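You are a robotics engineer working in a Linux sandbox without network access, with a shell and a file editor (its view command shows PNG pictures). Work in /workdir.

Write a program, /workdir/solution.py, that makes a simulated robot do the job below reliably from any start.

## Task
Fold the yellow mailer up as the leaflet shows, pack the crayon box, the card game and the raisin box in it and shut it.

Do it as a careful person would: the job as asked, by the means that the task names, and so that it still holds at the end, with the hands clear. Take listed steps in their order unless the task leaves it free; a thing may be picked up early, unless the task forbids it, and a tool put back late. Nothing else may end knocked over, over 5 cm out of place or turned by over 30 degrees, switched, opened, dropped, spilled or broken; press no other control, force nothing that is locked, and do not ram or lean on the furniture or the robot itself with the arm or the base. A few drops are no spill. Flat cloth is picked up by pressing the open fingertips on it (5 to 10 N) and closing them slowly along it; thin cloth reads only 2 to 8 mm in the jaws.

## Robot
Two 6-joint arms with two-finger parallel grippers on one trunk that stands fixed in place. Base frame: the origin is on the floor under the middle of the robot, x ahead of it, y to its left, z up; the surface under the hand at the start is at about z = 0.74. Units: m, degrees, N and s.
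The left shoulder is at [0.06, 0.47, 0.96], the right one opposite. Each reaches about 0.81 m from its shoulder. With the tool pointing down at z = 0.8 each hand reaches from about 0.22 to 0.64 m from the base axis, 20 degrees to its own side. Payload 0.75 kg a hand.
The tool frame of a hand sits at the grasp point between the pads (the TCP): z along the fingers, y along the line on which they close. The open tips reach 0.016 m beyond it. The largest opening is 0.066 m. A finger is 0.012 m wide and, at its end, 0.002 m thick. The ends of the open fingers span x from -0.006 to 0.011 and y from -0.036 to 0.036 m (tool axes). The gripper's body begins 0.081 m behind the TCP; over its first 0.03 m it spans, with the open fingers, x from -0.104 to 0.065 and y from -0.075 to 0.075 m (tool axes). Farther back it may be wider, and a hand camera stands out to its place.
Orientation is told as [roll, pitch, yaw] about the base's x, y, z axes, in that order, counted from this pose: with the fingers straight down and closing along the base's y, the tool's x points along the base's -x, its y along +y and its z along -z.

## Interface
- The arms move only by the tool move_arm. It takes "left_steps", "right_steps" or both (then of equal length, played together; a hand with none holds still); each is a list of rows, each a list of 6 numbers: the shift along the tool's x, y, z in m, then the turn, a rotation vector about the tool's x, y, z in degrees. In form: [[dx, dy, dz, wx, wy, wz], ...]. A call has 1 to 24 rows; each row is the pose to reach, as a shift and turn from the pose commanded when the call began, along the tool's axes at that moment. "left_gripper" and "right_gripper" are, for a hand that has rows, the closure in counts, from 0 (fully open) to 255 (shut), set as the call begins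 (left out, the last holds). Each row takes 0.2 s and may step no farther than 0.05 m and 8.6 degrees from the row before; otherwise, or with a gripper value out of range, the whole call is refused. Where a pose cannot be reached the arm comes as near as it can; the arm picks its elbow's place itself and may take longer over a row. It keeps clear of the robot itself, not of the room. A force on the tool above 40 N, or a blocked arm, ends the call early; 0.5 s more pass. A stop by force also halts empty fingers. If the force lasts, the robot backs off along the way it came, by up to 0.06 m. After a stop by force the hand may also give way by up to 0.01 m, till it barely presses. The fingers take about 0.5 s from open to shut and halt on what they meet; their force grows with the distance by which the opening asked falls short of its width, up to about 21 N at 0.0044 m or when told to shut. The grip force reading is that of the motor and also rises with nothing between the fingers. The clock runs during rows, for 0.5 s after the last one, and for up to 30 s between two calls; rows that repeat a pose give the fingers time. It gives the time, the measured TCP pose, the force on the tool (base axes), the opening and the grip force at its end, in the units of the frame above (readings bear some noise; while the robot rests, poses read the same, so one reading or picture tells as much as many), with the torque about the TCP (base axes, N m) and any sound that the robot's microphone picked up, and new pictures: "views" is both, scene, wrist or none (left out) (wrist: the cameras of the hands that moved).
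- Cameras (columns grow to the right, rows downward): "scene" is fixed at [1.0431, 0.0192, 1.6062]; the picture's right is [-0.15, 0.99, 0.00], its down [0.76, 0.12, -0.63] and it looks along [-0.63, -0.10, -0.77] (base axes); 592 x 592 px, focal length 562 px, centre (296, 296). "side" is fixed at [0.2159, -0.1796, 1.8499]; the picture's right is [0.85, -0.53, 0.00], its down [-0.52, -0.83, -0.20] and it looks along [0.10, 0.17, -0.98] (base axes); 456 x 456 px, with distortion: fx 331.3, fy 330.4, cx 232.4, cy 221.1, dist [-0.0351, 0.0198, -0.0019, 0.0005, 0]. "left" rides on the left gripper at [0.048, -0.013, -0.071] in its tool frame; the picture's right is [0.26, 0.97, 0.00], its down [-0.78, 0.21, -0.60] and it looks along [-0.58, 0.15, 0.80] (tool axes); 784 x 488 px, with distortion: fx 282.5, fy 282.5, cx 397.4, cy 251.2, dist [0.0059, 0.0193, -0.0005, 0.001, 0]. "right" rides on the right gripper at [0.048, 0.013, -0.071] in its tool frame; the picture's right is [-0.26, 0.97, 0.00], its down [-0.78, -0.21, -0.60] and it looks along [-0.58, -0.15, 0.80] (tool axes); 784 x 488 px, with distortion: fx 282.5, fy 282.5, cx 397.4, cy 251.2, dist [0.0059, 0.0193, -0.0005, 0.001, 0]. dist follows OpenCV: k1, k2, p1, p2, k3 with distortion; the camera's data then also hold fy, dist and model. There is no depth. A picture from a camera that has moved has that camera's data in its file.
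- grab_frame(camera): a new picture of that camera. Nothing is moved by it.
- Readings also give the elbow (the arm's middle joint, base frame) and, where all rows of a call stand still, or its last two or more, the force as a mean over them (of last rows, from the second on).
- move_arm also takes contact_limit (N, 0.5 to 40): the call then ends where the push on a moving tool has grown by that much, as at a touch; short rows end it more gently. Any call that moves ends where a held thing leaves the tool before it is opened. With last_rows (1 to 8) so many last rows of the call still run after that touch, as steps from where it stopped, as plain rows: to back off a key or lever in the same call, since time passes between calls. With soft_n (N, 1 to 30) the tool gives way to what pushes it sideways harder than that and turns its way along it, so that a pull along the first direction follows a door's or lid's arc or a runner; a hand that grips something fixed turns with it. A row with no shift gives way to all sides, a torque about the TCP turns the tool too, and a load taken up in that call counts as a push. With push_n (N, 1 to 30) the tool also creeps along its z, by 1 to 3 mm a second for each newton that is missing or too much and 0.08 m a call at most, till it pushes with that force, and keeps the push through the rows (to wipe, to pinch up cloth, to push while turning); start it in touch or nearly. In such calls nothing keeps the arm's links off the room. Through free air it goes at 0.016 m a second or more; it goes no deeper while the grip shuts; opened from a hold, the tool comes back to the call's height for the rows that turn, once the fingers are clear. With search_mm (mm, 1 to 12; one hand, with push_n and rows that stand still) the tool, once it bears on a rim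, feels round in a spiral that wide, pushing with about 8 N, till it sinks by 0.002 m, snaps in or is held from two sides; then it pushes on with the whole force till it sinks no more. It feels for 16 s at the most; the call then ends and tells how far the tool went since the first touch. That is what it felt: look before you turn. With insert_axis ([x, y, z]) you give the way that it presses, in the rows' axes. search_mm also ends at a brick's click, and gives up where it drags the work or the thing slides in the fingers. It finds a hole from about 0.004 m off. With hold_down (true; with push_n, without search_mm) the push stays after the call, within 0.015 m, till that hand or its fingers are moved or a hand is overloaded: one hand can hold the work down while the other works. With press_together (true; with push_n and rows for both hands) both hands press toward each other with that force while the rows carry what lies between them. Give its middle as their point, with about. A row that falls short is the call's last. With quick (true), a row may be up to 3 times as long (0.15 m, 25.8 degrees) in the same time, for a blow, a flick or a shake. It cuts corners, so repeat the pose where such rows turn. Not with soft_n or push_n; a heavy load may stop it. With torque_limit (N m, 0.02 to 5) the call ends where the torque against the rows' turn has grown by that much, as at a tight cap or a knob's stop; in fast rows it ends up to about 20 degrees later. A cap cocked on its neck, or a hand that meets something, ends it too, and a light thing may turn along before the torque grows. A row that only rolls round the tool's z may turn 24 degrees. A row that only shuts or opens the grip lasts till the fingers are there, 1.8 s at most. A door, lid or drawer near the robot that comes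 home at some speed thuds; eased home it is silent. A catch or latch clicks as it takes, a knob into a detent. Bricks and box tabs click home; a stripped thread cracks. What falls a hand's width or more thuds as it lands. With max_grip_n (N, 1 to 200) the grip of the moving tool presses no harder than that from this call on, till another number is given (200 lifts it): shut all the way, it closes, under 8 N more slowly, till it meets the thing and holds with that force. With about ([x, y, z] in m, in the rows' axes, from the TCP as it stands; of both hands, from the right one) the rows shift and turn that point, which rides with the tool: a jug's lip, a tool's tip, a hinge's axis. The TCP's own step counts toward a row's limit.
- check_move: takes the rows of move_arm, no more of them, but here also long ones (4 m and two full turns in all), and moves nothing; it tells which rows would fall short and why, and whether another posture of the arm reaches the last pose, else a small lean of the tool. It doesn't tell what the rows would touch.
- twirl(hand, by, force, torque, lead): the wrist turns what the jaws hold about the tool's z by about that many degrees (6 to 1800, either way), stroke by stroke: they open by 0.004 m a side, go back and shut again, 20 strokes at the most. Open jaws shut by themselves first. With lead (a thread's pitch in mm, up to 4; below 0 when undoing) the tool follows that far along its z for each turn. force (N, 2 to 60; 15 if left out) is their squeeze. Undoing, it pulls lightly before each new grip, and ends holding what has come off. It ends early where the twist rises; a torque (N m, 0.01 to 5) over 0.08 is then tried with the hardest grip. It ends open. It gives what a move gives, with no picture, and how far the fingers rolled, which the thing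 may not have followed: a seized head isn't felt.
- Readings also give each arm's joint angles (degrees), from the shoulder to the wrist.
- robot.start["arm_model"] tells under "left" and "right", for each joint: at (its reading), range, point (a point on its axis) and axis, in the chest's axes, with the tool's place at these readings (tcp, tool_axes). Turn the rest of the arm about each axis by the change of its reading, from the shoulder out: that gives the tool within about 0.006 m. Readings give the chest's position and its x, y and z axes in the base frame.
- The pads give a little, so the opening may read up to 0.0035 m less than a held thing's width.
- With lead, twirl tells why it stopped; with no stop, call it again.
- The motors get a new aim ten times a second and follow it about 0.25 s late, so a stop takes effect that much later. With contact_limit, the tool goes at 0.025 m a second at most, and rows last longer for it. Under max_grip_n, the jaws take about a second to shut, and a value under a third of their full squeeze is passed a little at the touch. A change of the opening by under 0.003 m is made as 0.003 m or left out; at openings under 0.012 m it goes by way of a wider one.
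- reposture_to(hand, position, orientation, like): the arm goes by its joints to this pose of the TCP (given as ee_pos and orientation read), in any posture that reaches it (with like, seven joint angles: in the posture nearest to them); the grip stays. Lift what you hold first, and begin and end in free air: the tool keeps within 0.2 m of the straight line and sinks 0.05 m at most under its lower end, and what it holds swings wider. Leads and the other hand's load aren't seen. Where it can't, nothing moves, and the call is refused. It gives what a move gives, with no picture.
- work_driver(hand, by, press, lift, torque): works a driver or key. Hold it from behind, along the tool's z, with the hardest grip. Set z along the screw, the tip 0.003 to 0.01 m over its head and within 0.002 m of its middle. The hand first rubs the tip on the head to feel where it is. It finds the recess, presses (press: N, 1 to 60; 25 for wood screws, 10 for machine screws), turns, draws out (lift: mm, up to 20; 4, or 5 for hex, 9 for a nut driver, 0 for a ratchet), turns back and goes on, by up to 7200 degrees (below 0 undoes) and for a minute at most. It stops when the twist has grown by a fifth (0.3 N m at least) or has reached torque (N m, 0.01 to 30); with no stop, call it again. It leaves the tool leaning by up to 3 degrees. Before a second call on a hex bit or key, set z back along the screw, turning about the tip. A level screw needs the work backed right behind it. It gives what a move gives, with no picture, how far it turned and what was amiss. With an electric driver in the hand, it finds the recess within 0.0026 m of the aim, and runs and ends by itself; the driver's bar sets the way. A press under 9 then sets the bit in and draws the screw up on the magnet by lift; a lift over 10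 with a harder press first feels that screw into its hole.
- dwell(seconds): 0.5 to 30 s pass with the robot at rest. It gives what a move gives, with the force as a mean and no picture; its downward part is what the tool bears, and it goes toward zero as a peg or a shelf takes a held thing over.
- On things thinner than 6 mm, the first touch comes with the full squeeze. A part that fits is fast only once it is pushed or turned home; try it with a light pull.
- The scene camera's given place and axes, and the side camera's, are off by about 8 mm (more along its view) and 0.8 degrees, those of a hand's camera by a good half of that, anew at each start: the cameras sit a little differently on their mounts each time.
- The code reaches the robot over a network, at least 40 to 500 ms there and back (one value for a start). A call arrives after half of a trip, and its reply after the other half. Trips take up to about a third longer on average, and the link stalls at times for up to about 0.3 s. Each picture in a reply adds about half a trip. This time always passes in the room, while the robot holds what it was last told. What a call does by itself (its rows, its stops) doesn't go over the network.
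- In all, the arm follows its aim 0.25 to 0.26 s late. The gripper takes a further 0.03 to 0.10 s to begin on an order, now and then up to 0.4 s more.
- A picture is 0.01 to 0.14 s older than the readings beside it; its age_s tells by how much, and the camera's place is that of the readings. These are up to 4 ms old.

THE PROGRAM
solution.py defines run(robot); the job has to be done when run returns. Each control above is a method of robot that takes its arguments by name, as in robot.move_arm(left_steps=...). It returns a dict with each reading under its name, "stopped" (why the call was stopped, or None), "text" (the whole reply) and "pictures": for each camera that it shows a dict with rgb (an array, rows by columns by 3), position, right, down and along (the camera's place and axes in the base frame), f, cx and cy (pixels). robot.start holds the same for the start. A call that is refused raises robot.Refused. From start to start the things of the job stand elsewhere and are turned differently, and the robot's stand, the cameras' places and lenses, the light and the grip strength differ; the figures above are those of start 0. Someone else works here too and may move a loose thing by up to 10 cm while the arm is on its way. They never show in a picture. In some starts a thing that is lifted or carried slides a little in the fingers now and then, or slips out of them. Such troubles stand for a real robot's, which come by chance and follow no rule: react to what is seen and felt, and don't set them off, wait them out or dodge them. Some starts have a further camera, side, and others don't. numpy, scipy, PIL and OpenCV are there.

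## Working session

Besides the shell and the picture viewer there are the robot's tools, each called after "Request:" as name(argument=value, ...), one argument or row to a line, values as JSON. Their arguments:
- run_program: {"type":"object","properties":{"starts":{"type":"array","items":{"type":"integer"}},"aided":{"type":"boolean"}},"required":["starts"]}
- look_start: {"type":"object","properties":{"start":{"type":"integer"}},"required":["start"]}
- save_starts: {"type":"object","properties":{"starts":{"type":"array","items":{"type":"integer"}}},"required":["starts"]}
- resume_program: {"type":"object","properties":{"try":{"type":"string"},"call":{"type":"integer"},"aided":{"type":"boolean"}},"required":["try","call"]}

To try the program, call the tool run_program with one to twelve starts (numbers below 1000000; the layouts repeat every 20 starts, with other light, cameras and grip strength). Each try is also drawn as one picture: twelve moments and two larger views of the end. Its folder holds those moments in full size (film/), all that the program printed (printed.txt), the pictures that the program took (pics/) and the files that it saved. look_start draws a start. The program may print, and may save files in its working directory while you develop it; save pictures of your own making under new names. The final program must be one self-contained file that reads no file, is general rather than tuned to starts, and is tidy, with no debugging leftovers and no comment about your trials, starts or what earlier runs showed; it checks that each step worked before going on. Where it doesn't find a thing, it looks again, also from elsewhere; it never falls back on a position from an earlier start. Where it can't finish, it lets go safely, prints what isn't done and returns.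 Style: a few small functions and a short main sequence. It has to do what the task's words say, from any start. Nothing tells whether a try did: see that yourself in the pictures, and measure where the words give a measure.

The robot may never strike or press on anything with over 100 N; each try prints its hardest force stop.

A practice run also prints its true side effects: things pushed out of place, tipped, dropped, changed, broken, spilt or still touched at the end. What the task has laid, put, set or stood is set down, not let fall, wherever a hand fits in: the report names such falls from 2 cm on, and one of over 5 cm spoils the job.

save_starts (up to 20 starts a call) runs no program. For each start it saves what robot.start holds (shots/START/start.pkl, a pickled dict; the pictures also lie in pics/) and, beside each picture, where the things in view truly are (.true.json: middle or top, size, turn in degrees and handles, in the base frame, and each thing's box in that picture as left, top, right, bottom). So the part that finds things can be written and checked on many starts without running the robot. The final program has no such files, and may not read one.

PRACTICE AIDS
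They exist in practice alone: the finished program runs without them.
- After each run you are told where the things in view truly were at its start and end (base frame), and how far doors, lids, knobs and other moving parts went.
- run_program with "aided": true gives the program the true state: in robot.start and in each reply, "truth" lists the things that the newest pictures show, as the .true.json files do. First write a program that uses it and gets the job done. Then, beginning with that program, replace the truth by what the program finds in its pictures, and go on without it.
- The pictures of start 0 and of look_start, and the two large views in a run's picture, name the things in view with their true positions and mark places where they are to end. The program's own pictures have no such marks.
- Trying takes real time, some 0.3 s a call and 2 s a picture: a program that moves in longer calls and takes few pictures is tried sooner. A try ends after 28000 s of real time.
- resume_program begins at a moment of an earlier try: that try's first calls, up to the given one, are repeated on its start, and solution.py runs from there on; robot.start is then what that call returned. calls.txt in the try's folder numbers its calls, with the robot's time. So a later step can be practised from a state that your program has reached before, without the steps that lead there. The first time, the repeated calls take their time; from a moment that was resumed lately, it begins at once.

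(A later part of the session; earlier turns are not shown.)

```bash
cd /workdir && cat src/p5_move.py src/p6_fold.py
```

```text
# ---------------------------------------------------------------- moving cartons

HAND_CORNERS = np.array([(x, s * y, z) for xs, y, z in (
    ((-6, 11), 36, 16), ((-18, 18), 45, -14), ((-27, 27), 57, -55), ((-35, 35), 75, -81),
    ((-35, 35), 75, -111), ((-104, -70), 23, -81), ((-104,), 23, -125), ((65,), 25, -64),
    ((-35, 35), 35, -235)) for x in xs for s in (-1, 0, 1)]) / 1e3
PACKING_GRIPS = [(0, 17, 0), (180, 17, 0)]
OTHER_GRIPS = [(flip, tilt, lean) for lean in (0, 12, -12) for tilt in (5, 17, 30, 42)
               for flip in (0, 180)]


def gripping(place, grip):
    """The hand's pose round a carton, its jaws on the long sides."""
    flip, tilt, lean = grip
    R = rot('z', flip - 90) @ rot('y', lean) @ rot('x', tilt) @ ACROSS
    return place @ pose([0, 0, 0.007 + 0.0004 * abs(lean)], R) @ pose([-0.0025, 0, -0.016])


def heights_around(job, name):
    """How high all but this carton stands over each cell of the table."""
    heights = np.cumsum(job.leaflet, 0) * CELL * 1.2
    heights[CELLS[..., 0] < 0.175] = 0.095
    for panel, T in panel_frames(job.box)[0].items():
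        corners = apply(T, CORNERS[panel])
        outline = np.column_stack(cell_of(corners)[::-1])
        heights = np.maximum(heights, cv2.fillPoly(0 * heights, [outline], corners[:, 2].max() - TABLE))
    for other, place in job.cartons.items():
        heights = np.maximum(heights, 0.018 * carton_cells(other, place) * (other != name))
    return job.floor + grown(heights, 0.01)


def usable_grips(hand, place, grips, heights):
    """Those of the grips for which the arm has reach and the hand has room at this place."""
    def usable(T):
        corners = apply(T, HAND_CORNERS)
        postures = [ik(hand.name, raised(T, dz)) for dz in (-0.015, 0.08)]
        return ((corners[:, 2] > heights[cell_of(corners)]).all()
                and all(within_limits(q, 8) and q[4] > 18 for q in postures))

    return [grip for grip in grips if usable(gripping(place, grip))]


def locate(job, name):
    """Finds a carton on the table, looking from further posts if need be."""
    place = find_carton(job.views, name, job.floor)
    for post in SEARCH:
        if place is None:
            place = find_carton(job.views_from(post) + job.fixed_views(), name, job.floor)
    if place is None:
        raise Failure(f'the {name} is nowhere to be seen')
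    job.cartons[name] = place
    return job.hands['left' if place[1, 3] > 0 else 'right']


def check_hold(hand, name):
    if abs(hand.opening() + 1 - CARTONS[name].size[1] * 1e3) > 3.5:
        raise Slip(f'the {name} is not in the fingers')


def pick_up(hand, name, grips):
    """Closes in on a carton by sight and lifts it; gives the grip that was used."""
    job = hand.job
    for height in (0.08, 0.03, 0):
        place = job.cartons[name]
        grips = usable_grips(hand, place, grips, heights_around(job, name))[:1]
        if not grips:
            raise Mishap(f'there is no room to grip the {name}')
        T = gripping(place, grips[0])
        if height:
            reply = hand.fly(raised(T, height), 66, views='wrist')
            seen = find_carton(job.views_in(reply), name, job.floor)
            if seen is None or np.linalg.norm((seen - place)[:3, 3]) > height / 2:
                raise Mishap(f'the {name} is not where it was')
            job.cartons[name] = seen @ pose([0, 0, 0], rot('z', 180 * (seen[:, 0] @ place[:, 0] < 0)))
    hand.move([raised(T, 0.02), T], step=12)
    hand.jaws(0, rest=5, max_grip_n=8)
    hand.move(raised(T, 0.04), step=20)
    check_hold(hand, name)
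    return grips[0]


def set_down(hand, name, T):
    check_hold(hand, name)
    hand.move([raised(T, 0.012), raised(T, -0.002)], step=12)
    hand.jaws(CARTONS[name].size[1] * 1e3 + 7, rest=3)
    hand.move(raised(T, 0.035), step=20)


def carry(hand, name, grips, deliver):
    """Picks a carton up and delivers it; if that is cut short, the carton is laid back."""
    grip = pick_up(hand, name, grips)
    try:
        deliver(grip)
    except Mishap:
        check_hold(hand, name)
        T = gripping(hand.job.cartons[name], grip)
        hand.withdraw()
        hand.fly(raised(T, 0.04))
        set_down(hand, name, T)
        raise


def park(hand, name, keep_off):
    """Lays a carton down at the side, off these cells."""
    job = hand.job
    heights = heights_around(job, name)
    taken = grown((heights > job.floor + 0.001) | keep_off | work_cells(job), 0.02) > 0
    places = [pose([x, SIDE[hand.name] * y, job.floor], rot('z', yaw))
              for x in np.arange(0.27, 0.53, 0.025) for y in np.arange(0.28, 0.44, 0.025)
              for yaw in range(0, 360, 45)]
    places.sort(key=lambda place: np.abs((place - job.cartons[name]) * [0.03, 0, 0, 1]).sum())

    def deliver(grip):
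        for place in places:
            if (not taken[carton_cells(name, place)].any() and usable_grips(hand, place, [grip], heights)
                    and usable_grips(hand, place, PACKING_GRIPS, grown(heights, 0.015))):
                hand.fly(raised(gripping(place, grip), 0.04))
                set_down(hand, name, gripping(place, grip))
                job.cartons[name] = place
                return
        raise Mishap(f'there is no free place for the {name}')

    carry(hand, name, PACKING_GRIPS + OTHER_GRIPS, deliver)


def clear_away(job, cells):
    """Parks the cartons that lie on these cells."""
    for name in CARTONS:
        def is_clear():
            seen = find_carton(job.views, name, job.floor)
            if seen is not None:
                job.cartons[name] = seen
            return not cells[carton_cells(name, job.cartons[name])].any()

        job.attempt(f'clearing the {name} away', lambda: park(locate(job, name), name, cells), is_clear, tries=5)


def look_inside(hand):
    hand.approach(hand.tip((190, -20, 105), 0, 17), 66)
    reply = hand.move(hand.tip((10, -5, 105), 0, 17), free=True, views='wrist')
    hand.withdraw()
    return hand.job.views_in(reply)


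def is_inside(job, place):
    return (np.abs(axes_of(place[:3, 3], *job.place)) < (0.075, 0.04)).all()


def is_packed(job, name):
    place = find_carton(job.views, name, job.floor)
    if place is not None and not is_inside(job, place):
        return False
    tops = [(u, 0, 0.003 + 0.018 * level + CARTONS[name].size[2])
            for u in (-0.033, 0.033) for level in range(len(job.packed) + 1)]
    for hand in job.hands.values():
        view, = look_inside(hand)
        score, place = max((fit_label(view, name, top) for top in apply(hand.panel(), tops)),
                           key=lambda fit: fit[0])
        if score > (0.6 if is_inside(job, job.cartons[name]) else 0.88):
            job.packed[name] = place
            return True
    return False


def pack(job, name):
    """Lays a carton into the tray, on the side where the pile is lower."""
    hand = locate(job, name)
    if not usable_grips(hand, job.cartons[name], PACKING_GRIPS, heights_around(job, name)):
        park(hand, name, work_cells(job))

    def seat(u, v, z):
        return hand.panel() @ pose(hand.mirror * (u, v, z) / 1e3, rot('z', 90))

    def pile(u):
        cells = carton_cells(name, seat(u, 4, 0))
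        return 3 + 18 * sum(cells[carton_cells(*packed)].any() for packed in job.packed.items())

    def way(*points):
        return [gripping(seat(*point), PACKING_GRIPS[0]) for point in points]

    def deliver(_):
        u = min((33, -33), key=pile)
        hand.fly(way((215, -20, 45)))
        hand.move(way((170, -20, 85), (u, -15, 85), (u, 2, 75)), free=True)
        set_down(hand, name, *way((u, 4, pile(u))))
        job.cartons[name] = seat(u, 4, pile(u))
        hand.move(way((u, -5, 85), (190, -20, 110)))

    carry(hand, name, PACKING_GRIPS, deliver)


# ---------------------------------------------------------------- laying the blank out

TRAY_SITE = np.array([0.40, 0, -90])


def places_between(start, end, part=1.0, count=5):
    change = np.r_[end[:2] - start[:2], wrap(end[2] - start[2])]
    return start + np.linspace(0, part, count)[:, None] * change


def swept_cells(start, end):
    return grown(np.any([blank_cells(*place) for place in places_between(start, end, 1, 15)], 0), 0.015) > 0


def work_cells(job):
    """The cells that the mailer and the hands need during the folding."""
    u, v = axes_of(CELLS, *job.site)
    return (np.abs(u) < 0.265) & (v < 0.32)


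def choose_site(job):
    """The place nearest to the middle at which the blank can be turned clear of the leaflet."""
    leaflet = CELLS[grown(job.leaflet, 0.005) > 0]

    def cost(site):
        turning = places_between(np.r_[site[:2], job.box['yaw']], site)[4 - 4 * must_swivel(job, site):]
        overlap = max((panel_at((leaflet - [x, y, 0]) @ rot('z', yaw)) >= 0).sum() for x, y, yaw in turning)
        return overlap + (((site - job.site) / [0.015, 0.04, 6])**2).sum()

    sites = job.site - np.outer(range(6), [0.005, 0, 0])
    return min(sites, key=cost)


def must_swivel(job, goal):
    return abs(wrap(goal[2] - job.box['yaw'])) > 30


def drag_tracks(job, goal):
    """For each hand, the track of the spot of the blank by which it is best dragged toward goal."""
    inside = cv2.erode((COVER.T >= 0).astype('u1'), np.ones((35, 35)))[::15, ::15]
    spots = np.array([(u * 15 - 300, v * 15 - 300, 3) for u, v in np.argwhere(inside)]) / 1e3
    turn = abs(wrap(goal[2] - job.box['yaw']))
    for part in np.array([1, 0.75, 0.5, 0.3]) * min(1, 55 / max(turn, 1)):
        way = places_between(job.place, goal, part)
        tracks = np.array([apply(pose([x, y, job.floor], rot('z', yaw)), spots) for x, y, yaw in way])
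        x, y, cost = tracks[..., 0], tracks[..., 1], {}
        for hand in HANDS:
            far = np.linalg.norm((tracks - shoulder(hand))[..., :2], axis=-1)
            cost[hand] = ((x - 0.33)**2 + (y - 0.15 * SIDE[hand])**2
                          + ((far > 0.58) | (x < 0.255) | (x > 0.48))).max(0)
        total = cost['left'][:, None] + cost['right'] + ((y[:, :, None] - y[:, None]).min(0) < 0.17)
        if total.min() < 1:
            return way[-1], dict(zip(HANDS, tracks.swapaxes(0, 1)[list(np.unravel_index(total.argmin(), total.shape))]))
    raise Mishap('the blank is out of reach')


def drag(job, goal):
    """Drags the blank toward goal with a fingertip of each hand."""
    def pressing(hand, point):
        x, y, _ = point - shoulder(hand)
        return pose(point, aim(np.degrees(np.arctan2(y, x)), 15, -90 * SIDE[hand])) @ pose(-FINGERTIP)

    end, tracks = drag_tracks(job, goal)
    ways = {hand: [pressing(hand, point) for point in track] for hand, track in tracks.items()}
    pulls = {hand: track[-1] - track[0] for hand, track in tracks.items()}
    job.arms.fly({hand: raised(way[0], 0.025) for hand, way in ways.items()},
                 grip=dict.fromkeys(HANDS, 0), max_grip_n=200)
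    job.arms.move({hand: raised(way[0], -0.006) for hand, way in ways.items()}, step=12)
    felt = {hand: (job.arms.at(hand) - way[0])[2, 3] for hand, way in ways.items()}
    job.arms.move({hand: [raised(T, felt[hand]) for T in way] for hand, way in ways.items()}, step=5,
                  push={hand: 2 * pull / (np.linalg.norm(pull) + 0.005) + [0, 0, -8]
                        for hand, pull in pulls.items()})
    job.arms.move({hand: [job.arms.at(hand), raised(job.arms.at(hand), 0.03)] for hand in HANDS}, step=15)
    job.place = end


def is_at(job, goal, tolerance):
    return (np.linalg.norm((job.place - goal)[:2]) < tolerance[0]
            and abs(wrap(job.box['yaw'] - goal[2])) < tolerance[1])


def slide(job, goal, tolerance=(0.01, 3)):
    job.attempt('sliding the blank', lambda: drag(job, goal), lambda: is_at(job, goal, tolerance),
                tries=20)


def lay_out(job):
    """Brings the blank to lie square in front of the robot, with the cartons out of the way."""
    job.survey()
    for name in CARTONS:
        locate(job, name)
    job.site = choose_site(job)
    if must_swivel(job, job.site):
        middle = np.r_[job.site[:2], job.box['yaw']]
        clear_away(job, swept_cells(job.place, middle))
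        slide(job, middle, (0.04, 20))
    clear_away(job, swept_cells(job.place, job.site))
    slide(job, job.site)
    job.survey()
    clear_away(job, work_cells(job))


# ---------------------------------------------------------------- folding the tray

# A crease springs back by about half of its fold, and by less once it has been held a while.
SETTING_TIME = 30
Flap = namedtuple('Flap', 'root out length')
BACK_EAR = Flap((94.8, 85), np.array([1, 0]), 52.2)
FRONT_EAR = Flap((94.8, -85), np.array([1, 0]), 52.2)
FRONT_CORNER = Flap((108, -56.5), np.array([0, -1]), 62)
FRONT_END = Flap((55, -56.5), np.array([0, -1]), 64.5)
INNER_WALL = Flap((166.7, 0), np.array([1, 0]), 66)
# Grips on a back ear: the spot, the fingers' slant toward the lid and their turn.
CRANK_GRIP = ((129, 86), 35, 180)
STEADYING_GRIP = ((129, 97), 47, 0)


def hold_down(hand, u, v, lean, tilt, turn):
    T = hand.tip((u, v, 3), lean, tilt, turn)
    hand.approach(raised(T, 0.11), 0)
    hand.move([raised(T, dz) for dz in (0.02, 0.005, -0.0015)])
    hand.bear(11)


def hold_base(hand):
    hold_down(hand, 35, 20, 22, 0, 100)


def finger_at(hand, flap, r, z, lean, gap=60, side=0):
    """The open hand with its outer fingertip r out from a flap's crease and z up."""
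    p = np.r_[flap.root + r * flap.out, z]
    return hand.tip(p, lean, 0, 180, -gap / 2) if flap.out[0] else hand.tip(p, side, lean, -90, gap / 2)


def pry(hand, flap, top, lean=8, force=5, gently=False):
    """Starts a flat flap: a fingertip on the table presses against its edge and rises."""
    def edge(a, off=0):
        return finger_at(hand, flap, *flap.length * unit(a) + [off, table], lean)

    table = -3
    hand.approach(finger_at(hand, flap, flap.length + 9, 100, 18), 60)
    hand.move(raised(edge(0, 9), 0.018), free=True)
    hand.move(edge(0, 9), step=12)
    table += (hand.at() - hand.goal())[2, 3] * 1e3
    hand.move(edge(0), -np.r_[force * flap.out, 3.5], step=4)
    for a in np.linspace(0, top, 2 + top // 14)[1:]:
        c, s = unit(a - 10)
        hand.move(edge(a), -(force if a < 42 else 2.5) * np.r_[c * flap.out, s], step=4)
    if gently:
        hand.arms.wait(8)
        top = 7
        hand.move(edge(top), -np.r_[3 * flap.out, 0], step=2)
    hand.move(edge(top, flap.length * (unit(top / 2) - unit(top))[0] + 14), step=15)


def swing(hand, flap, start, end, force, lean, over, gap=60, side=0):
    """Turns a started flap on, its edge lying on the leaning finger; gives the finger's poses."""
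    over = min(over, (flap.length * unit(start)[1] - 2) / unit(lean)[0])

    def under(a, gap=gap, side=side):
        r, z = flap.length * unit(a) - over * unit(max(90 - lean, a)) + 1.5 * unit(a - 90)
        return finger_at(hand, flap, r, z + 1.5, lean, gap, side)

    hand.approach(finger_at(hand, flap, flap.length + 8, 100, lean), 60)
    hand.move([finger_at(hand, flap, flap.length + r, z, lean) for r, z in ((8, 30), (4, 3))], step=20)
    hand.move(under(start, 60, 0), step=8)
    for part, jaws in zip(np.array_split(np.arange(end, start, -12)[::-1], 3),
                          ((60, 0), (gap, side), (gap, side))):
        c, s = unit(part[-1])
        hand.move([under(a, *jaws) for a in part], force * np.r_[-s * flap.out, c], jaws[0], step=12)
    return under


def start_back_ear(hand):
    hold_down(hand.other, 60, 35, 12, 0, 100)
    pry(hand, BACK_EAR, 40)


def fold_back_ear(hand):
    hold_down(hand.other, 72, 0, 10, 0, 100)
    under = swing(hand, BACK_EAR, hand.angle('back_ear'), 166, 1.5, 25, 14)
    hand.arms.wait(3)
    hand.move([under(a) for a in range(154, 60, -12)], step=6)


def ear_grip(hand, spot, slant, turn, wall):
    return hand.tip((*spot, 1.5), 90, 0, turn, 0, slant, 'back_ear', back=wall,
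                    back_ear=min(78 + wall / 3, 88))


def take_back_ear(hand, spot, slant, turn):
    wall = hand.angle('back')
    hand.approach(raised(ear_grip(hand, spot, slant - 18, turn, wall), 0.05), 40)
    hand.move(ear_grip(hand, spot, slant, turn, wall), step=15)
    hand.pinch('a back ear')


def crank_back(job, end):
    """Turns the back wall up by both ears, carries it to the tray's site and keeps hold of it."""
    def crank(angles, goal, push):
        ways = {name: [] for name in HANDS}
        for a, job.place in zip(np.linspace(*angles, 5), places_between(job.place, goal)):
            for name, hand in job.hands.items():
                ways[name].append(ear_grip(hand, *CRANK_GRIP, a) @ misses[name])
        job.arms.move(ways, push=dict.fromkeys(HANDS, (0, 0, push)), step=10)

    start, over = job.box['back'], max(50, job.box['back'])
    for hand in job.hands.values():
        take_back_ear(hand, *CRANK_GRIP)
    misses = {name: inv(hand.goal()) @ hand.at() for name, hand in job.hands.items()}
    # Pushing down helps only once the pinched spot has come over the crease.
    crank((start, over), job.place, 1)
    crank((over, over), TRAY_SITE, 2.5)
    crank((over, end), TRAY_SITE, -3)
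    job.box['back'] = end


def raise_back(job):
    """Creases the back wall so far that the lid stays off the table."""
    crank_back(job, 92)
    job.arms.wait(SETTING_TIME)
    lower_back(job, job.hands.values())


def lower_back(job, hands):
    job.arms.move({hand.name: [about_back(hand, a) for a in (-15, -30, -42)] for hand in hands},
                  step=12)
    for hand in hands:
        hand.release()


def about_back(hand, angle):
    """The hand's pose, turned on about the back wall's crease."""
    axis, point = panel_frames(hand.job.box)[1]['back']
    return pose(point, from_rotvec(axis * angle)) @ pose(-point) @ hand.goal()


def start_front_ear(hand):
    hold_down(hand.other, 35, -45, 22, 0, 100)
    pry(hand, FRONT_EAR, 29)


def loosen_front(hand):
    """Lifts the stiff front wall a little, from under the root of its started ear."""
    hold_down(hand.other, -50, 5, 25, 0, 100)
    pry(hand, FRONT_CORNER, 25, 17, 4, gently=True)


def start_front(hand):
    hold_down(hand.other, 5, 10, 25, 0, 100)
    pry(hand, FRONT_END, 52, 17, 3.5)


def fold_front(hand):
    """Folds the front wall so far over that it stays upright."""
    def behind(a):
        r, z = 50 * unit(a) + 1.5 * unit(a - 90)
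        return finger_at(hand, FRONT_END, r, z + 1.5, 15, 30, 27)

    hold_down(hand.other, -18, 12, 26, 0, 100)
    swing(hand, FRONT_END, min(hand.angle('front'), 60), 96, 2.5, 15, 18, 30, 27)
    hand.other.bearing = 6
    for a, force in ((108, 3.5), (120, 3.5), (132, 4), (142, 6)):
        hand.move(behind(a), force * np.r_[0, unit(a)[::-1]], step=4, rest=3)
    hand.arms.wait(SETTING_TIME)
    hand.move([behind(a) for a in range(136, 65, -12)], step=5)


def fold_front_ear(hand):
    """Twists a front ear in, holding it from above."""
    def grip(a, wall=88):
        return hand.tip((131, -100, 1.5), 0, 90, 90 + max(0, 5 - a), on='front_ear', front_ear=a, front=wall)

    start, wall = hand.angle('front_ear'), hand.angle('front')
    hold_base(hand.other)
    hand.approach(raised(grip(start, wall), 0.07), 40)
    hand.move([grip(a, wall) for a in np.linspace(start, max(start, 10), 4)], step=15)
    hand.pinch('the front ear')
    hand.move([grip(a) for a in np.linspace(max(start, 10), 155, 12)], turn=8)
    hand.arms.wait(SETTING_TIME)
    hand.move([grip(a) for a in np.linspace(155, 88, 5)], turn=8)
    hand.jaws(30)


def take_front_wall(hand):
    way = [hand.tip(p, 25, tilt, -90) for p, tilt in (
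        ((170, -85, 110), 10), ((10, -75, 90), 15), ((-15, -57, 76), 15), ((-15, -57, 60), 10),
        ((-15, -57, 44), 2))]
    hand.approach(way[0], 30)
    hand.move(way[1:3], free=True)
    hand.move(way[3:], step=12)
    hand.pinch('the front wall')


def leave_front_wall(hand):
    hand.bearing = 0
    hand.move(hand.at(), grip=30, rest=2)
    hand.move([hand.tip(p, 25, 15, -90) for p in ((-15, -57, 76), (10, -75, 90))], step=20)


def square_up(job):
    """Brings the tray back to its site by its front wall, if it has slid."""
    def draw(hand):
        take_front_wall(hand)
        follow, way = hand.hold_on('base'), []
        for job.place in places_between(job.place, TRAY_SITE):
            way.append(follow())
        hand.move(way, (0, 0, 0.5), step=8, turn=2)
        leave_front_wall(hand)

    job.attempt('squaring the tray', lambda: draw(job.hands['left' if job.box['y'] > 0 else 'right']),
                lambda: is_at(job, TRAY_SITE, (0.02, 4)))


def start_inner_wall(hand):
    hold_base(hand.other)
    pry(hand, INNER_WALL, 72)


def stand_back(hand):
    """Turns the back wall nearly upright by an ear and keeps hold of it."""
    take_back_ear(hand, *STEADYING_GRIP)
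    follow = hand.hold_on('back')
    for angle, force in ((58, 2), (72, 3), (86, 4)):
        hand.move(follow(back=angle), (0, 0, -force), turn=3)
    hand.bearing = 4
    hand.job.look({'back': 86})
    if not 76 < hand.angle('back') < 90:
        raise Mishap('the back wall does not stand')


def crease_top(hand):
    """Takes a side flap between the fingers, and bends its narrow top over their tips."""
    def scoop(u, z):
        return hand.tip((u, -5, z), 50, 0, 180, -25)

    def nip(outer, top, ahead):
        u, z = (163.4, 1.5) - ahead * unit(top)
        return hand.tip((u, -5, z), 90 - top, 0, 180, on='outer', outer=outer)

    hold_down(hand.other, 40, -8, 14, 6, 0)
    hand.approach(scoop(245, 50), 50)
    hand.move(scoop(243, 12), free=True)
    hand.move(scoop(240, 5))
    hand.move([scoop(190, 6), scoop(170, 8)], (-1.5, 0, 0), step=10)
    hand.move(scoop(161, 18), (-2, 0, 1), step=5)
    hand.move(nip(38, 2, 6), (-1, 0, 1.5), 0, rest=3)
    hand.pinch('the side flap')
    for stage in ((28, 30, 3), (16, 60, 0), (6, 90, -1.5), (0, 108, -2), (0, 124, -3)):
        hand.move(nip(*stage), (0, 0, -4), step=5, turn=5)
    hand.arms.wait(SETTING_TIME)
    hand.move([nip(6, 90, -2), nip(14, 66, -2)], step=10)
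    hand.jaws(20)
    hand.move(hand.goal() @ pose([0, 0, -0.085]))


def astride(hand, u, z, gap=0, lean=0, turn=0):
    """The hand over a side wall with its inner fingertip at u and z, its slim side to the lid."""
    return hand.tip((u, -8 - turn / 5, z), lean, 8 + turn / 12, turn, -gap / 2)


def wrap_side(hand):
    """Scoops a side wall up, takes its top between the fingers and wraps it over the ears."""
    def under(a):
        return astride(hand, *(99.8, 1.5) + 55 * unit(a), 64, 49 - a / 10, -np.interp(a, (30, 88), (90, 58)))

    start = max(hand.angle('outer') - 8, 4)
    hand.approach(astride(hand, 205, 60, 64, 44, -90), 64)
    hand.move(astride(hand, 178, 3 + 55 * unit(start)[1], 64, 48, -90), step=15)
    for part in np.array_split(np.linspace(start, 88, 9), 3):
        hand.move([under(a) for a in part], (-2, 0, 0.3), step=8)
    for u, z, gap, lean, turn in ((102, 75, 64, 40, -50), (70, 72, 64, 40, -46), (60, 65, 50, 28, -20),
                                  (62, 55, 42, 18, -5), (66, 40, 36, 11, 0), (70, 24, 32, 4, 0)):
        hand.press_on(astride(hand, u, z, gap, lean, turn), (-gap / 50, 0, -0.7), gap, step=6, turn=3)


def hold_side(hand):
    hand.approach(astride(hand, 95, 90), 30)
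    hand.move(astride(hand, 95, 16), step=15)
    hand.jaws(0)
    hand.bear(6)


def seat_tabs(hand):
    """Squeezes a rolled wall home, and eases the grip so that its tabs drop into their slots."""
    hand.press_on(astride(hand, 73, 6, 32), (0, 0, -1), 32, step=6, max_grip_n=200)
    hand.press_on(astride(hand, 94, 15), grip=0, rest=3)
    if hand.opening() < 11:
        hand.press_on(astride(hand, 94, 15), grip=0, rest=4, max_grip_n=4)
        hand.press_on(astride(hand, 94, 7), (0, 0, -3), step=2, rest=2)


def roll_side(hand):
    """Rolls a side wall over the ears until its tabs click into the base."""
    job, keeper, clicks = hand.job, hand.other, hand.arms.clicks
    try:
        (hold_side if job.locked else stand_back)(keeper)
        wrap_side(hand)
        for _ in range(3):
            seat_tabs(hand)
            for angle in () if job.locked or hand.opening() > 11 else (6, -10, 4):
                if job.arms.clicks == clicks:
                    keeper.press_on(about_back(keeper, angle), (0, 0, -4), turn=1)
            if job.arms.clicks > clicks:
                job.locked.update(hand.folds(outer=90, top=81, inner=99, front_ear=90, back_ear=90))
                return
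    finally:
        if keeper.bearing and not job.locked:  # a lid that springs back topples the tray
            hand.withdraw()
            lower_back(job, [keeper])


def crease(hand, name, action, least, expected, **others):
    """Repeats an action until the crease rests at the least angle or more."""
    hand.job.attempt(f'folding the {crease_of(hand.name, name)}', lambda: action(hand),
                     lambda: hand.angle(name) >= least, hand.folds(**{name: expected}, **others))


def fold_tray(job):
    left, right = job.hands.values()
    for hand in (left, right):
        crease(hand, 'back_ear', start_back_ear, 10, 21)
        crease(hand, 'back_ear', fold_back_ear, 80, 89)
    job.attempt('raising the back', lambda: raise_back(job), lambda: job.box['back'] >= 30,
                {'back': 43, 'lid': 0, 'left back_ear': 88, 'right back_ear': 88})
    crease(right, 'front_ear', start_front_ear, 10, 20)
    crease(right, 'front', loosen_front, 2.5, 5, front_ear=20)
    crease(left, 'front', start_front, 12, 20)
    job.attempt('folding the front', lambda: fold_front(right), lambda: job.box['front'] >= 78,
                {'front': 84, 'left front_ear': -3, 'right front_ear': 3})
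    for hand in (right, left):
        square_up(job)
        crease(hand, 'front_ear', fold_front_ear, 75, 90)
        job.attempt(f'starting the {hand.name} wall', lambda: start_inner_wall(hand),
                    lambda: hand.angle('top') + hand.angle('inner') >= 15, hand.folds(inner=26))
    for hand in (right, left):
        square_up(job)
        job.attempt(f'creasing the {hand.name} wall', lambda: crease_top(hand),
                    lambda: hand.angle('top') + hand.angle('inner') >= 50,
                    hand.folds(outer=15, top=62, inner=10))
    for hand in (right, left):
        square_up(job)
        job.attempt(f'locking the {hand.name} wall', lambda: roll_side(hand),
                    lambda: f'{hand.name} top' in job.locked,
                    hand.folds(back=88, outer=50, top=60, inner=50))


# ---------------------------------------------------------------- shutting the mailer

def crease_tuck(hand):
    """Rolls the tuck flap over, holding it from the side."""
    def grip(a, off=0):
        return hand.tip((55, 250, 1.5), 90, 0, 0, 0, 25, 'tuck', tuck=a, lid=0) @ pose([0, 0, -off])

    start = hand.angle('tuck')
    hand.approach(grip(start, 0.08), 30)
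    hand.move(grip(start), step=20)
    hand.pinch('the tuck flap')
    hand.move([grip(a) for a in np.linspace(start, 115, 10)], (0, 0, -1), turn=6)
    hand.arms.wait(SETTING_TIME)
    hand.move([grip(a) for a in np.linspace(115, 60, 5)], turn=6)
    hand.jaws(16)
    hand.move(grip(60, 0.09))


def crease_wing(hand):
    """Pushes a wing of the lid over, while the other hand holds the tray by its front wall."""
    def behind(a, off=2, r=44, give=8):
        p = hand.spot((87 + r, 178, -off), 'wing', wing=a, lid=give * unit(a)[0])
        return hand.tip(p, 65, 0, 90, head=22 - 0.27 * a)

    keeper = hand.other
    take_front_wall(keeper)
    keeper.bear(6)
    hand.approach(behind(0, 0, 110, 0), 0)
    hand.move([behind(0, 18, 75, 0), behind(0, 12, 44, 0)], free=True)
    for part in np.array_split(np.linspace(0, 160, 13)[1:], 6):
        hand.move([behind(a) for a in part], 1.7 * np.r_[unit(-90 - part.mean()), 0], step=10)
    hand.arms.wait(SETTING_TIME)
    hand.move([behind(a, give=0) for a in np.linspace(160, 70, 7)], step=8)
    hand.move(behind(70, 70, 44, 0))
    leave_front_wall(keeper)


def shut_lid(hand):
    """Takes the lid's corner between the open fingers, steers the flap in and presses the lid home."""
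    def fork(lid, tuck, tilt, off=0, gap=46):
        p = hand.spot((10, 272, -off), 'tuck', lid=lid, tuck=tuck)
        return hand.tip(p, 28, tilt, -90, gap / 2) @ pose([0.009, 0, 0])

    def press(lid, tilt):
        return hand.tip(hand.spot((10, 196, 0), 'lid', lid=lid), 28, tilt, -90, -23) @ pose([0.009, 0, 0])

    hand.approach(raised(fork(0, 55, 5), 0.04), 46)
    for T, push in ([(fork(*stage), (0, 0, -2.5)) for stage in ((0, 55, 2), (7, 68, -3), (10, 90, -9), (12, 110, -15))]
                    + [(fork(lid, 110, lid - 27), (0, 0.7, -1.8)) for lid in (30, 45, 55, 61)]
                    + [(press(66, 15), (0, -0.5, -1.5)), (press(78, 5), (0, 0, -3)),
                       (press(90, -5), (0, 0, -6)), (press(90, -5), (0, 0, -12))]):
        try:
            hand.move(T, push, step=8)
        except Slip:
            hand.move(T, push, step=8)


def close_up(job):
    left, right = job.hands.values()
    crease(right, 'tuck', crease_tuck, 42, 54, lid=0)
    for hand in (right, left):
        square_up(job)
        crease(hand, 'wing', crease_wing, 86, 98, lid=0)
    crease(left, 'lid', shut_lid, 86, 90, tuck=90)


def pack_all(job):
    square_up(job)
    for name in CARTONS:
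        job.attempt(f'packing the {name}', lambda: pack(job, name), lambda: is_packed(job, name),
                    tries=5)


def run(robot):
    job = Job(robot)
    stages = [('laying the blank out', lay_out), ('folding the tray', fold_tray),
              ('packing the cartons', pack_all), ('shutting the mailer', close_up)]
    for i, (_, stage) in enumerate(stages):
        try:
            stage(job)
        except (Failure, Mishap) as trouble:
            job.withdraw()
            print(f'Stopped, since {trouble}. Not done:', ', '.join(dict(stages[i:])))
            return
    print('The mailer is folded, packed and shut.')
```

```bash
cd /workdir; cat src/lg src/tr; cat src/shim.py; src/lg 083_0 | tail -12
```

```text
#!/bin/bash
for r in "$@"; do echo "== $r"; awk -v a=${FROM:-0} '$1>=a' /workdir/runs/${r/_/_start}/log.txt | sed -E 's/ \{.*//; s/ t=[0-9]+$//; s/^[0-9]+ +look/ ->/; s/(folding|the) //g; s/@[^ ]+ //' | tr '\n' '~' | sed 's/~ ->/ ->/g' | tr '~' '\n' | cut -c1-200; done
#!/bin/bash
# tr run a b : compact trace
awk -v a=$2 -v b=$3 '$1>=a && $1<=b' /workdir/runs/${1/_/_start}/trace.txt | grep -v -E '^[0-9]+ (approach|withdraw|look):.*\| *$' | sed -E 's/<[a-z_]*:[0-9]*//; s/  +/ /g; s/,t0//; s/ \| *$//' | cut -c1-${4:-170}

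# ---- debugging shim
import pickle,sys,copy,time,traceback
class D: n=0; truth={}; job=None; states={}; looks=[]; pend=[]; part=0; size=0; log=None; trace=None
NAMES={'front':'front wall','back':'back wall','lid':'lid','tuck':'tuck flap'}
for _h in HANDS: NAMES.update({_h+' '+a:_h+' '+b for a,b in (('front_ear','front ear'),('back_ear','back ear'),('wing','lid wing'),('outer','outer wall'),('top','wall top'),('inner','inner wall'))})
def tbox(T):
    out={n:T[k]['now'] for n,k in NAMES.items() if k in T}
    if 'yellow mailer' in T: m=T['yellow mailer']; out.update(x=m['centre'][0],y=m['centre'][1],yaw=m['yaw'],tilt=m['tilt'])
    return out
def who():
    f=sys._getframe(2); n=[]
    while f: n.append((f.f_code.co_name,f.f_lineno-f.f_code.co_firstlineno)); f=f.f_back
    return '<'.join(['%s:%d'%x for x in n if x[0][0] not in '_<' and x[0] not in('move','fly','play','jaws','attempt','crease','wait','views_from','fixed_views')][:2])
def say(*a):
    for f in (D.log,D.trace): print(D.n,*a,file=f,flush=True)
def _call(s,name,_f=Arms.call,**k):
    try: r=_f(s,name,**k)
    except Mishap as m: say('REFUSED',m); raise
    D.n+=1; old=tbox(D.truth); oi={n:D.truth.get(n) for n in CARTONS}
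    D.truth.update({x['name'].replace('yellow mailer ',''):x for x in r.get('truth') or []}); t=tbox(D.truth)
    for c,p in (r.get('pictures') or {}).items():
        jpg=cv2.imencode('.jpg',p['rgb'],[cv2.IMWRITE_JPEG_QUALITY,93,cv2.IMWRITE_JPEG_SAMPLING_FACTOR,cv2.IMWRITE_JPEG_SAMPLING_FACTOR_444])[1]; D.size+=len(jpg)
        with open('pictures%d.pkl'%(D.size//3e7),'ab') as f: pickle.dump(dict(n=D.n,cam=c,pic=dict(p,rgb=jpg),q=s.joints(c) if c in HANDS else None,truth=t,items={n:D.truth.get(n) for n in CARTONS}),f)
    ch=' '.join('%s=%.0f'%(abbr(n),t[n]) for n in CREASES if n in t and round(t[n])!=round(old.get(n,0)))
    if any(t.get(n)!=old.get(n) for n in('x','y','yaw','tilt')): ch+=' @%.0f,%.0f,%.0f,t%s'%(t['x']*1e3,t['y']*1e3,t['yaw'],t['tilt'])
    for n,o in oi.items():
        i=D.truth.get(n)
        if i and (not o or (i['centre'],i['yaw'])!=(o['centre'],o['yaw'])): ch+=' %s%s,%s,t%s'%(n[:4],[round(x*1e3) for x in i['centre']],i['yaw'],i['tilt'])
    if name!='grab_frame' or ch:
        lag=''
        for h in HANDS:
            if D.job and D.job.box and (h+'_steps' in k or k.get('hand')==h):
                H=D.job.hands[h]; lag+=' %s%s'%(h[0],(H.local(H.at()[:3,3])-H.local(H.goal()[:3,3])).round().astype(int).tolist())+('w%.1f'%H.opening() if h+'_gripper' in k else '')
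        print(D.n,who(),lag.replace(', ',','),'|',ch,r.get('heard') or '',file=D.trace,flush=True)
    if r.get('stopped') or 'short' in r['text']: say('STOP',who(),r.get('stopped'),[l[:200] for l in r['text'].split('\n') if 'short' in l])
    return r
Arms.call=_call
def keep(j,**extra):
    D.states[D.n]=copy.deepcopy(dict(job={k:v for k,v in vars(j).items() if k not in('arms','hands','views')},arm={h:vars(a) for h,a in j.arms.arm.items()},
        arms=dict(clicks=j.arms.clicks,unsure=j.arms.unsure),bearing={h:x.bearing for h,x in j.hands.items()},truth=D.truth,
        reading={k:v for k,v in j.arms.reading.items() if k not in('pictures','text','arm_model','truth')},**extra))
    D.states[D.n]['job']['leaflet']=np.packbits(j.leaflet)
def compare(j,keys):
    t=tbox(D.truth); b=j.box
    return ' '.join('%s=%.0f(%.0f)'%(abbr(n),b[n],t.get(n,np.nan)) for n in CREASES if n in keys or abs(b[n]-t.get(n,b[n]))>8 or n in('front','back') and b[n]>5)+' @%.0f,%.0f,%.1f (%.0f,%.0f,%.0f)'%(b['x']*1e3,b['y']*1e3,b['yaw'],t.get('x',0)*1e3,t.get('y',0)*1e3,t.get('yaw',0))
def _look(j,expected=(),_f=Job.look,**k):
    before=dict(j.box); _f(j,expected,**k); say('  look',compare(j,expected or {})); keep(j,before=before,expected=expected)
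Job.look=_look
def _survey(j,_f=Job.survey):
    _f(j); say('survey',compare(j,()),'z%.1f'%(j.floor*1e3),{h[0]:j.errors[h][6:].round(1).tolist() for h in HANDS}); keep(j)
    print('bias',{h:a.bias.round(2) for h,a in j.arms.arm.items()},file=D.trace)
Job.survey=_survey
def _attempt(j,what,action,done,*a,_f=Job.attempt,**k):
    def _act():
        say(what,'t=%.0f'%j.arms.reading['time_s'])
        try: action()
        except Mishap as m: say('  MISHAP',m,[x.name for x in traceback.extract_tb(sys.exc_info()[2])][2:6]); raise
    try: return _f(j,what,_act,done,*a,**k)
    except (Failure,Mishap) as e: say('FAILURE',e); raise
Job.attempt=_attempt
def _hmove(h,*a,_f=Hand.move,**k):
    r=_f(h,*a,**k); keep(h.job); return r
Hand.move=_hmove
def restore(j,s):
    vars(j).update(s['job']); j.leaflet=np.unpackbits(j.leaflet)[:CELLS[...,0].size].reshape(CELLS.shape[:2])>0; vars(j.arms).update(s['arms']); D.truth=s['truth']
    for h in HANDS: vars(j.arms.arm[h]).update(s['arm'][h]); j.hands[h].bearing=s['bearing'][h]
def _init(j,robot,_f=Job.__init__):
    S=[(pickle.load(open('/workdir/runs/%s/states.pkl'%r.replace('_','_start'),'rb'))[n],n) for r,n in RESUME]
    s,n=min(S,key=lambda s:abs(s[0]['reading']['time_s']-robot.start['time_s']),default=(None,0))
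    if s: robot.start={**s['reading'],'pictures':{},**robot.start}
    _f(j,robot); D.job=j
    if s: restore(j,s); D.n=n
Job.__init__=_init
RESUME=[]; steps=None
def run(robot,_f=run):
    D.log,D.trace=open('log.txt','w'),open('trace.txt','w'); t0=time.time()
    try: steps(Job(robot)) if steps else _f(robot)
    except (Failure,Mishap) as e: say('FAILURE',e); print('FAILURE',e)
    finally:
        say('end t=%.0f real=%.0f cpu=%.0f'%(D.job.arms.reading['time_s'],time.time()-t0,time.process_time())); pickle.dump(D.states,open('states.pkl','wb'))
348 creasing right wall -> front=78(75) back=41(42) RO=13(12) RT=62(62) RI=13(12) (395,-1,-90)
374 creasing left wall -> front=79(75) back=41(42) LO=13(12) LT=65(60) LI=10(14) (391,-4,-89)
400 locking right wall -> front=78(75) back=85(86) (391,-5,-88)
422 STOP press_on:4<wrap_side:12 stopped in row 3 (right hand): held thing left tool; commanded pose is now measured one [] -> front=76(76) back=-11(46) RFE=97(88) RO=47(50) RT=31(52) RI=33(57) (416,-
451 locking right wall
451   MISHAP left hand cannot reach its place ['roll_side', 'stand_back', 'take_back_ear', 'approach'] -> front=76(76) back=-11(46) RFE=97(88) RO=48(50) RT=46(52) RI=18(57) (416,-10,-85)
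454 locking right wall
454   MISHAP left hand cannot reach its place ['roll_side', 'stand_back', 'take_back_ear', 'approach'] -> front=76(76) back=-11(46) RFE=97(88) RO=47(50) RT=50(52) RI=17(57) (416,-10,-85)
457 locking right wall
457   MISHAP left hand cannot reach its place ['roll_side', 'stand_back', 'take_back_ear', 'approach'] -> front=74(76) back=-11(46) RFE=97(88) RO=47(50) RT=52(52) RI=8(57) (416,-10,-85)
460 FAILURE locking right wall did not work
460 end t=1209 real=2437 cpu=113
```

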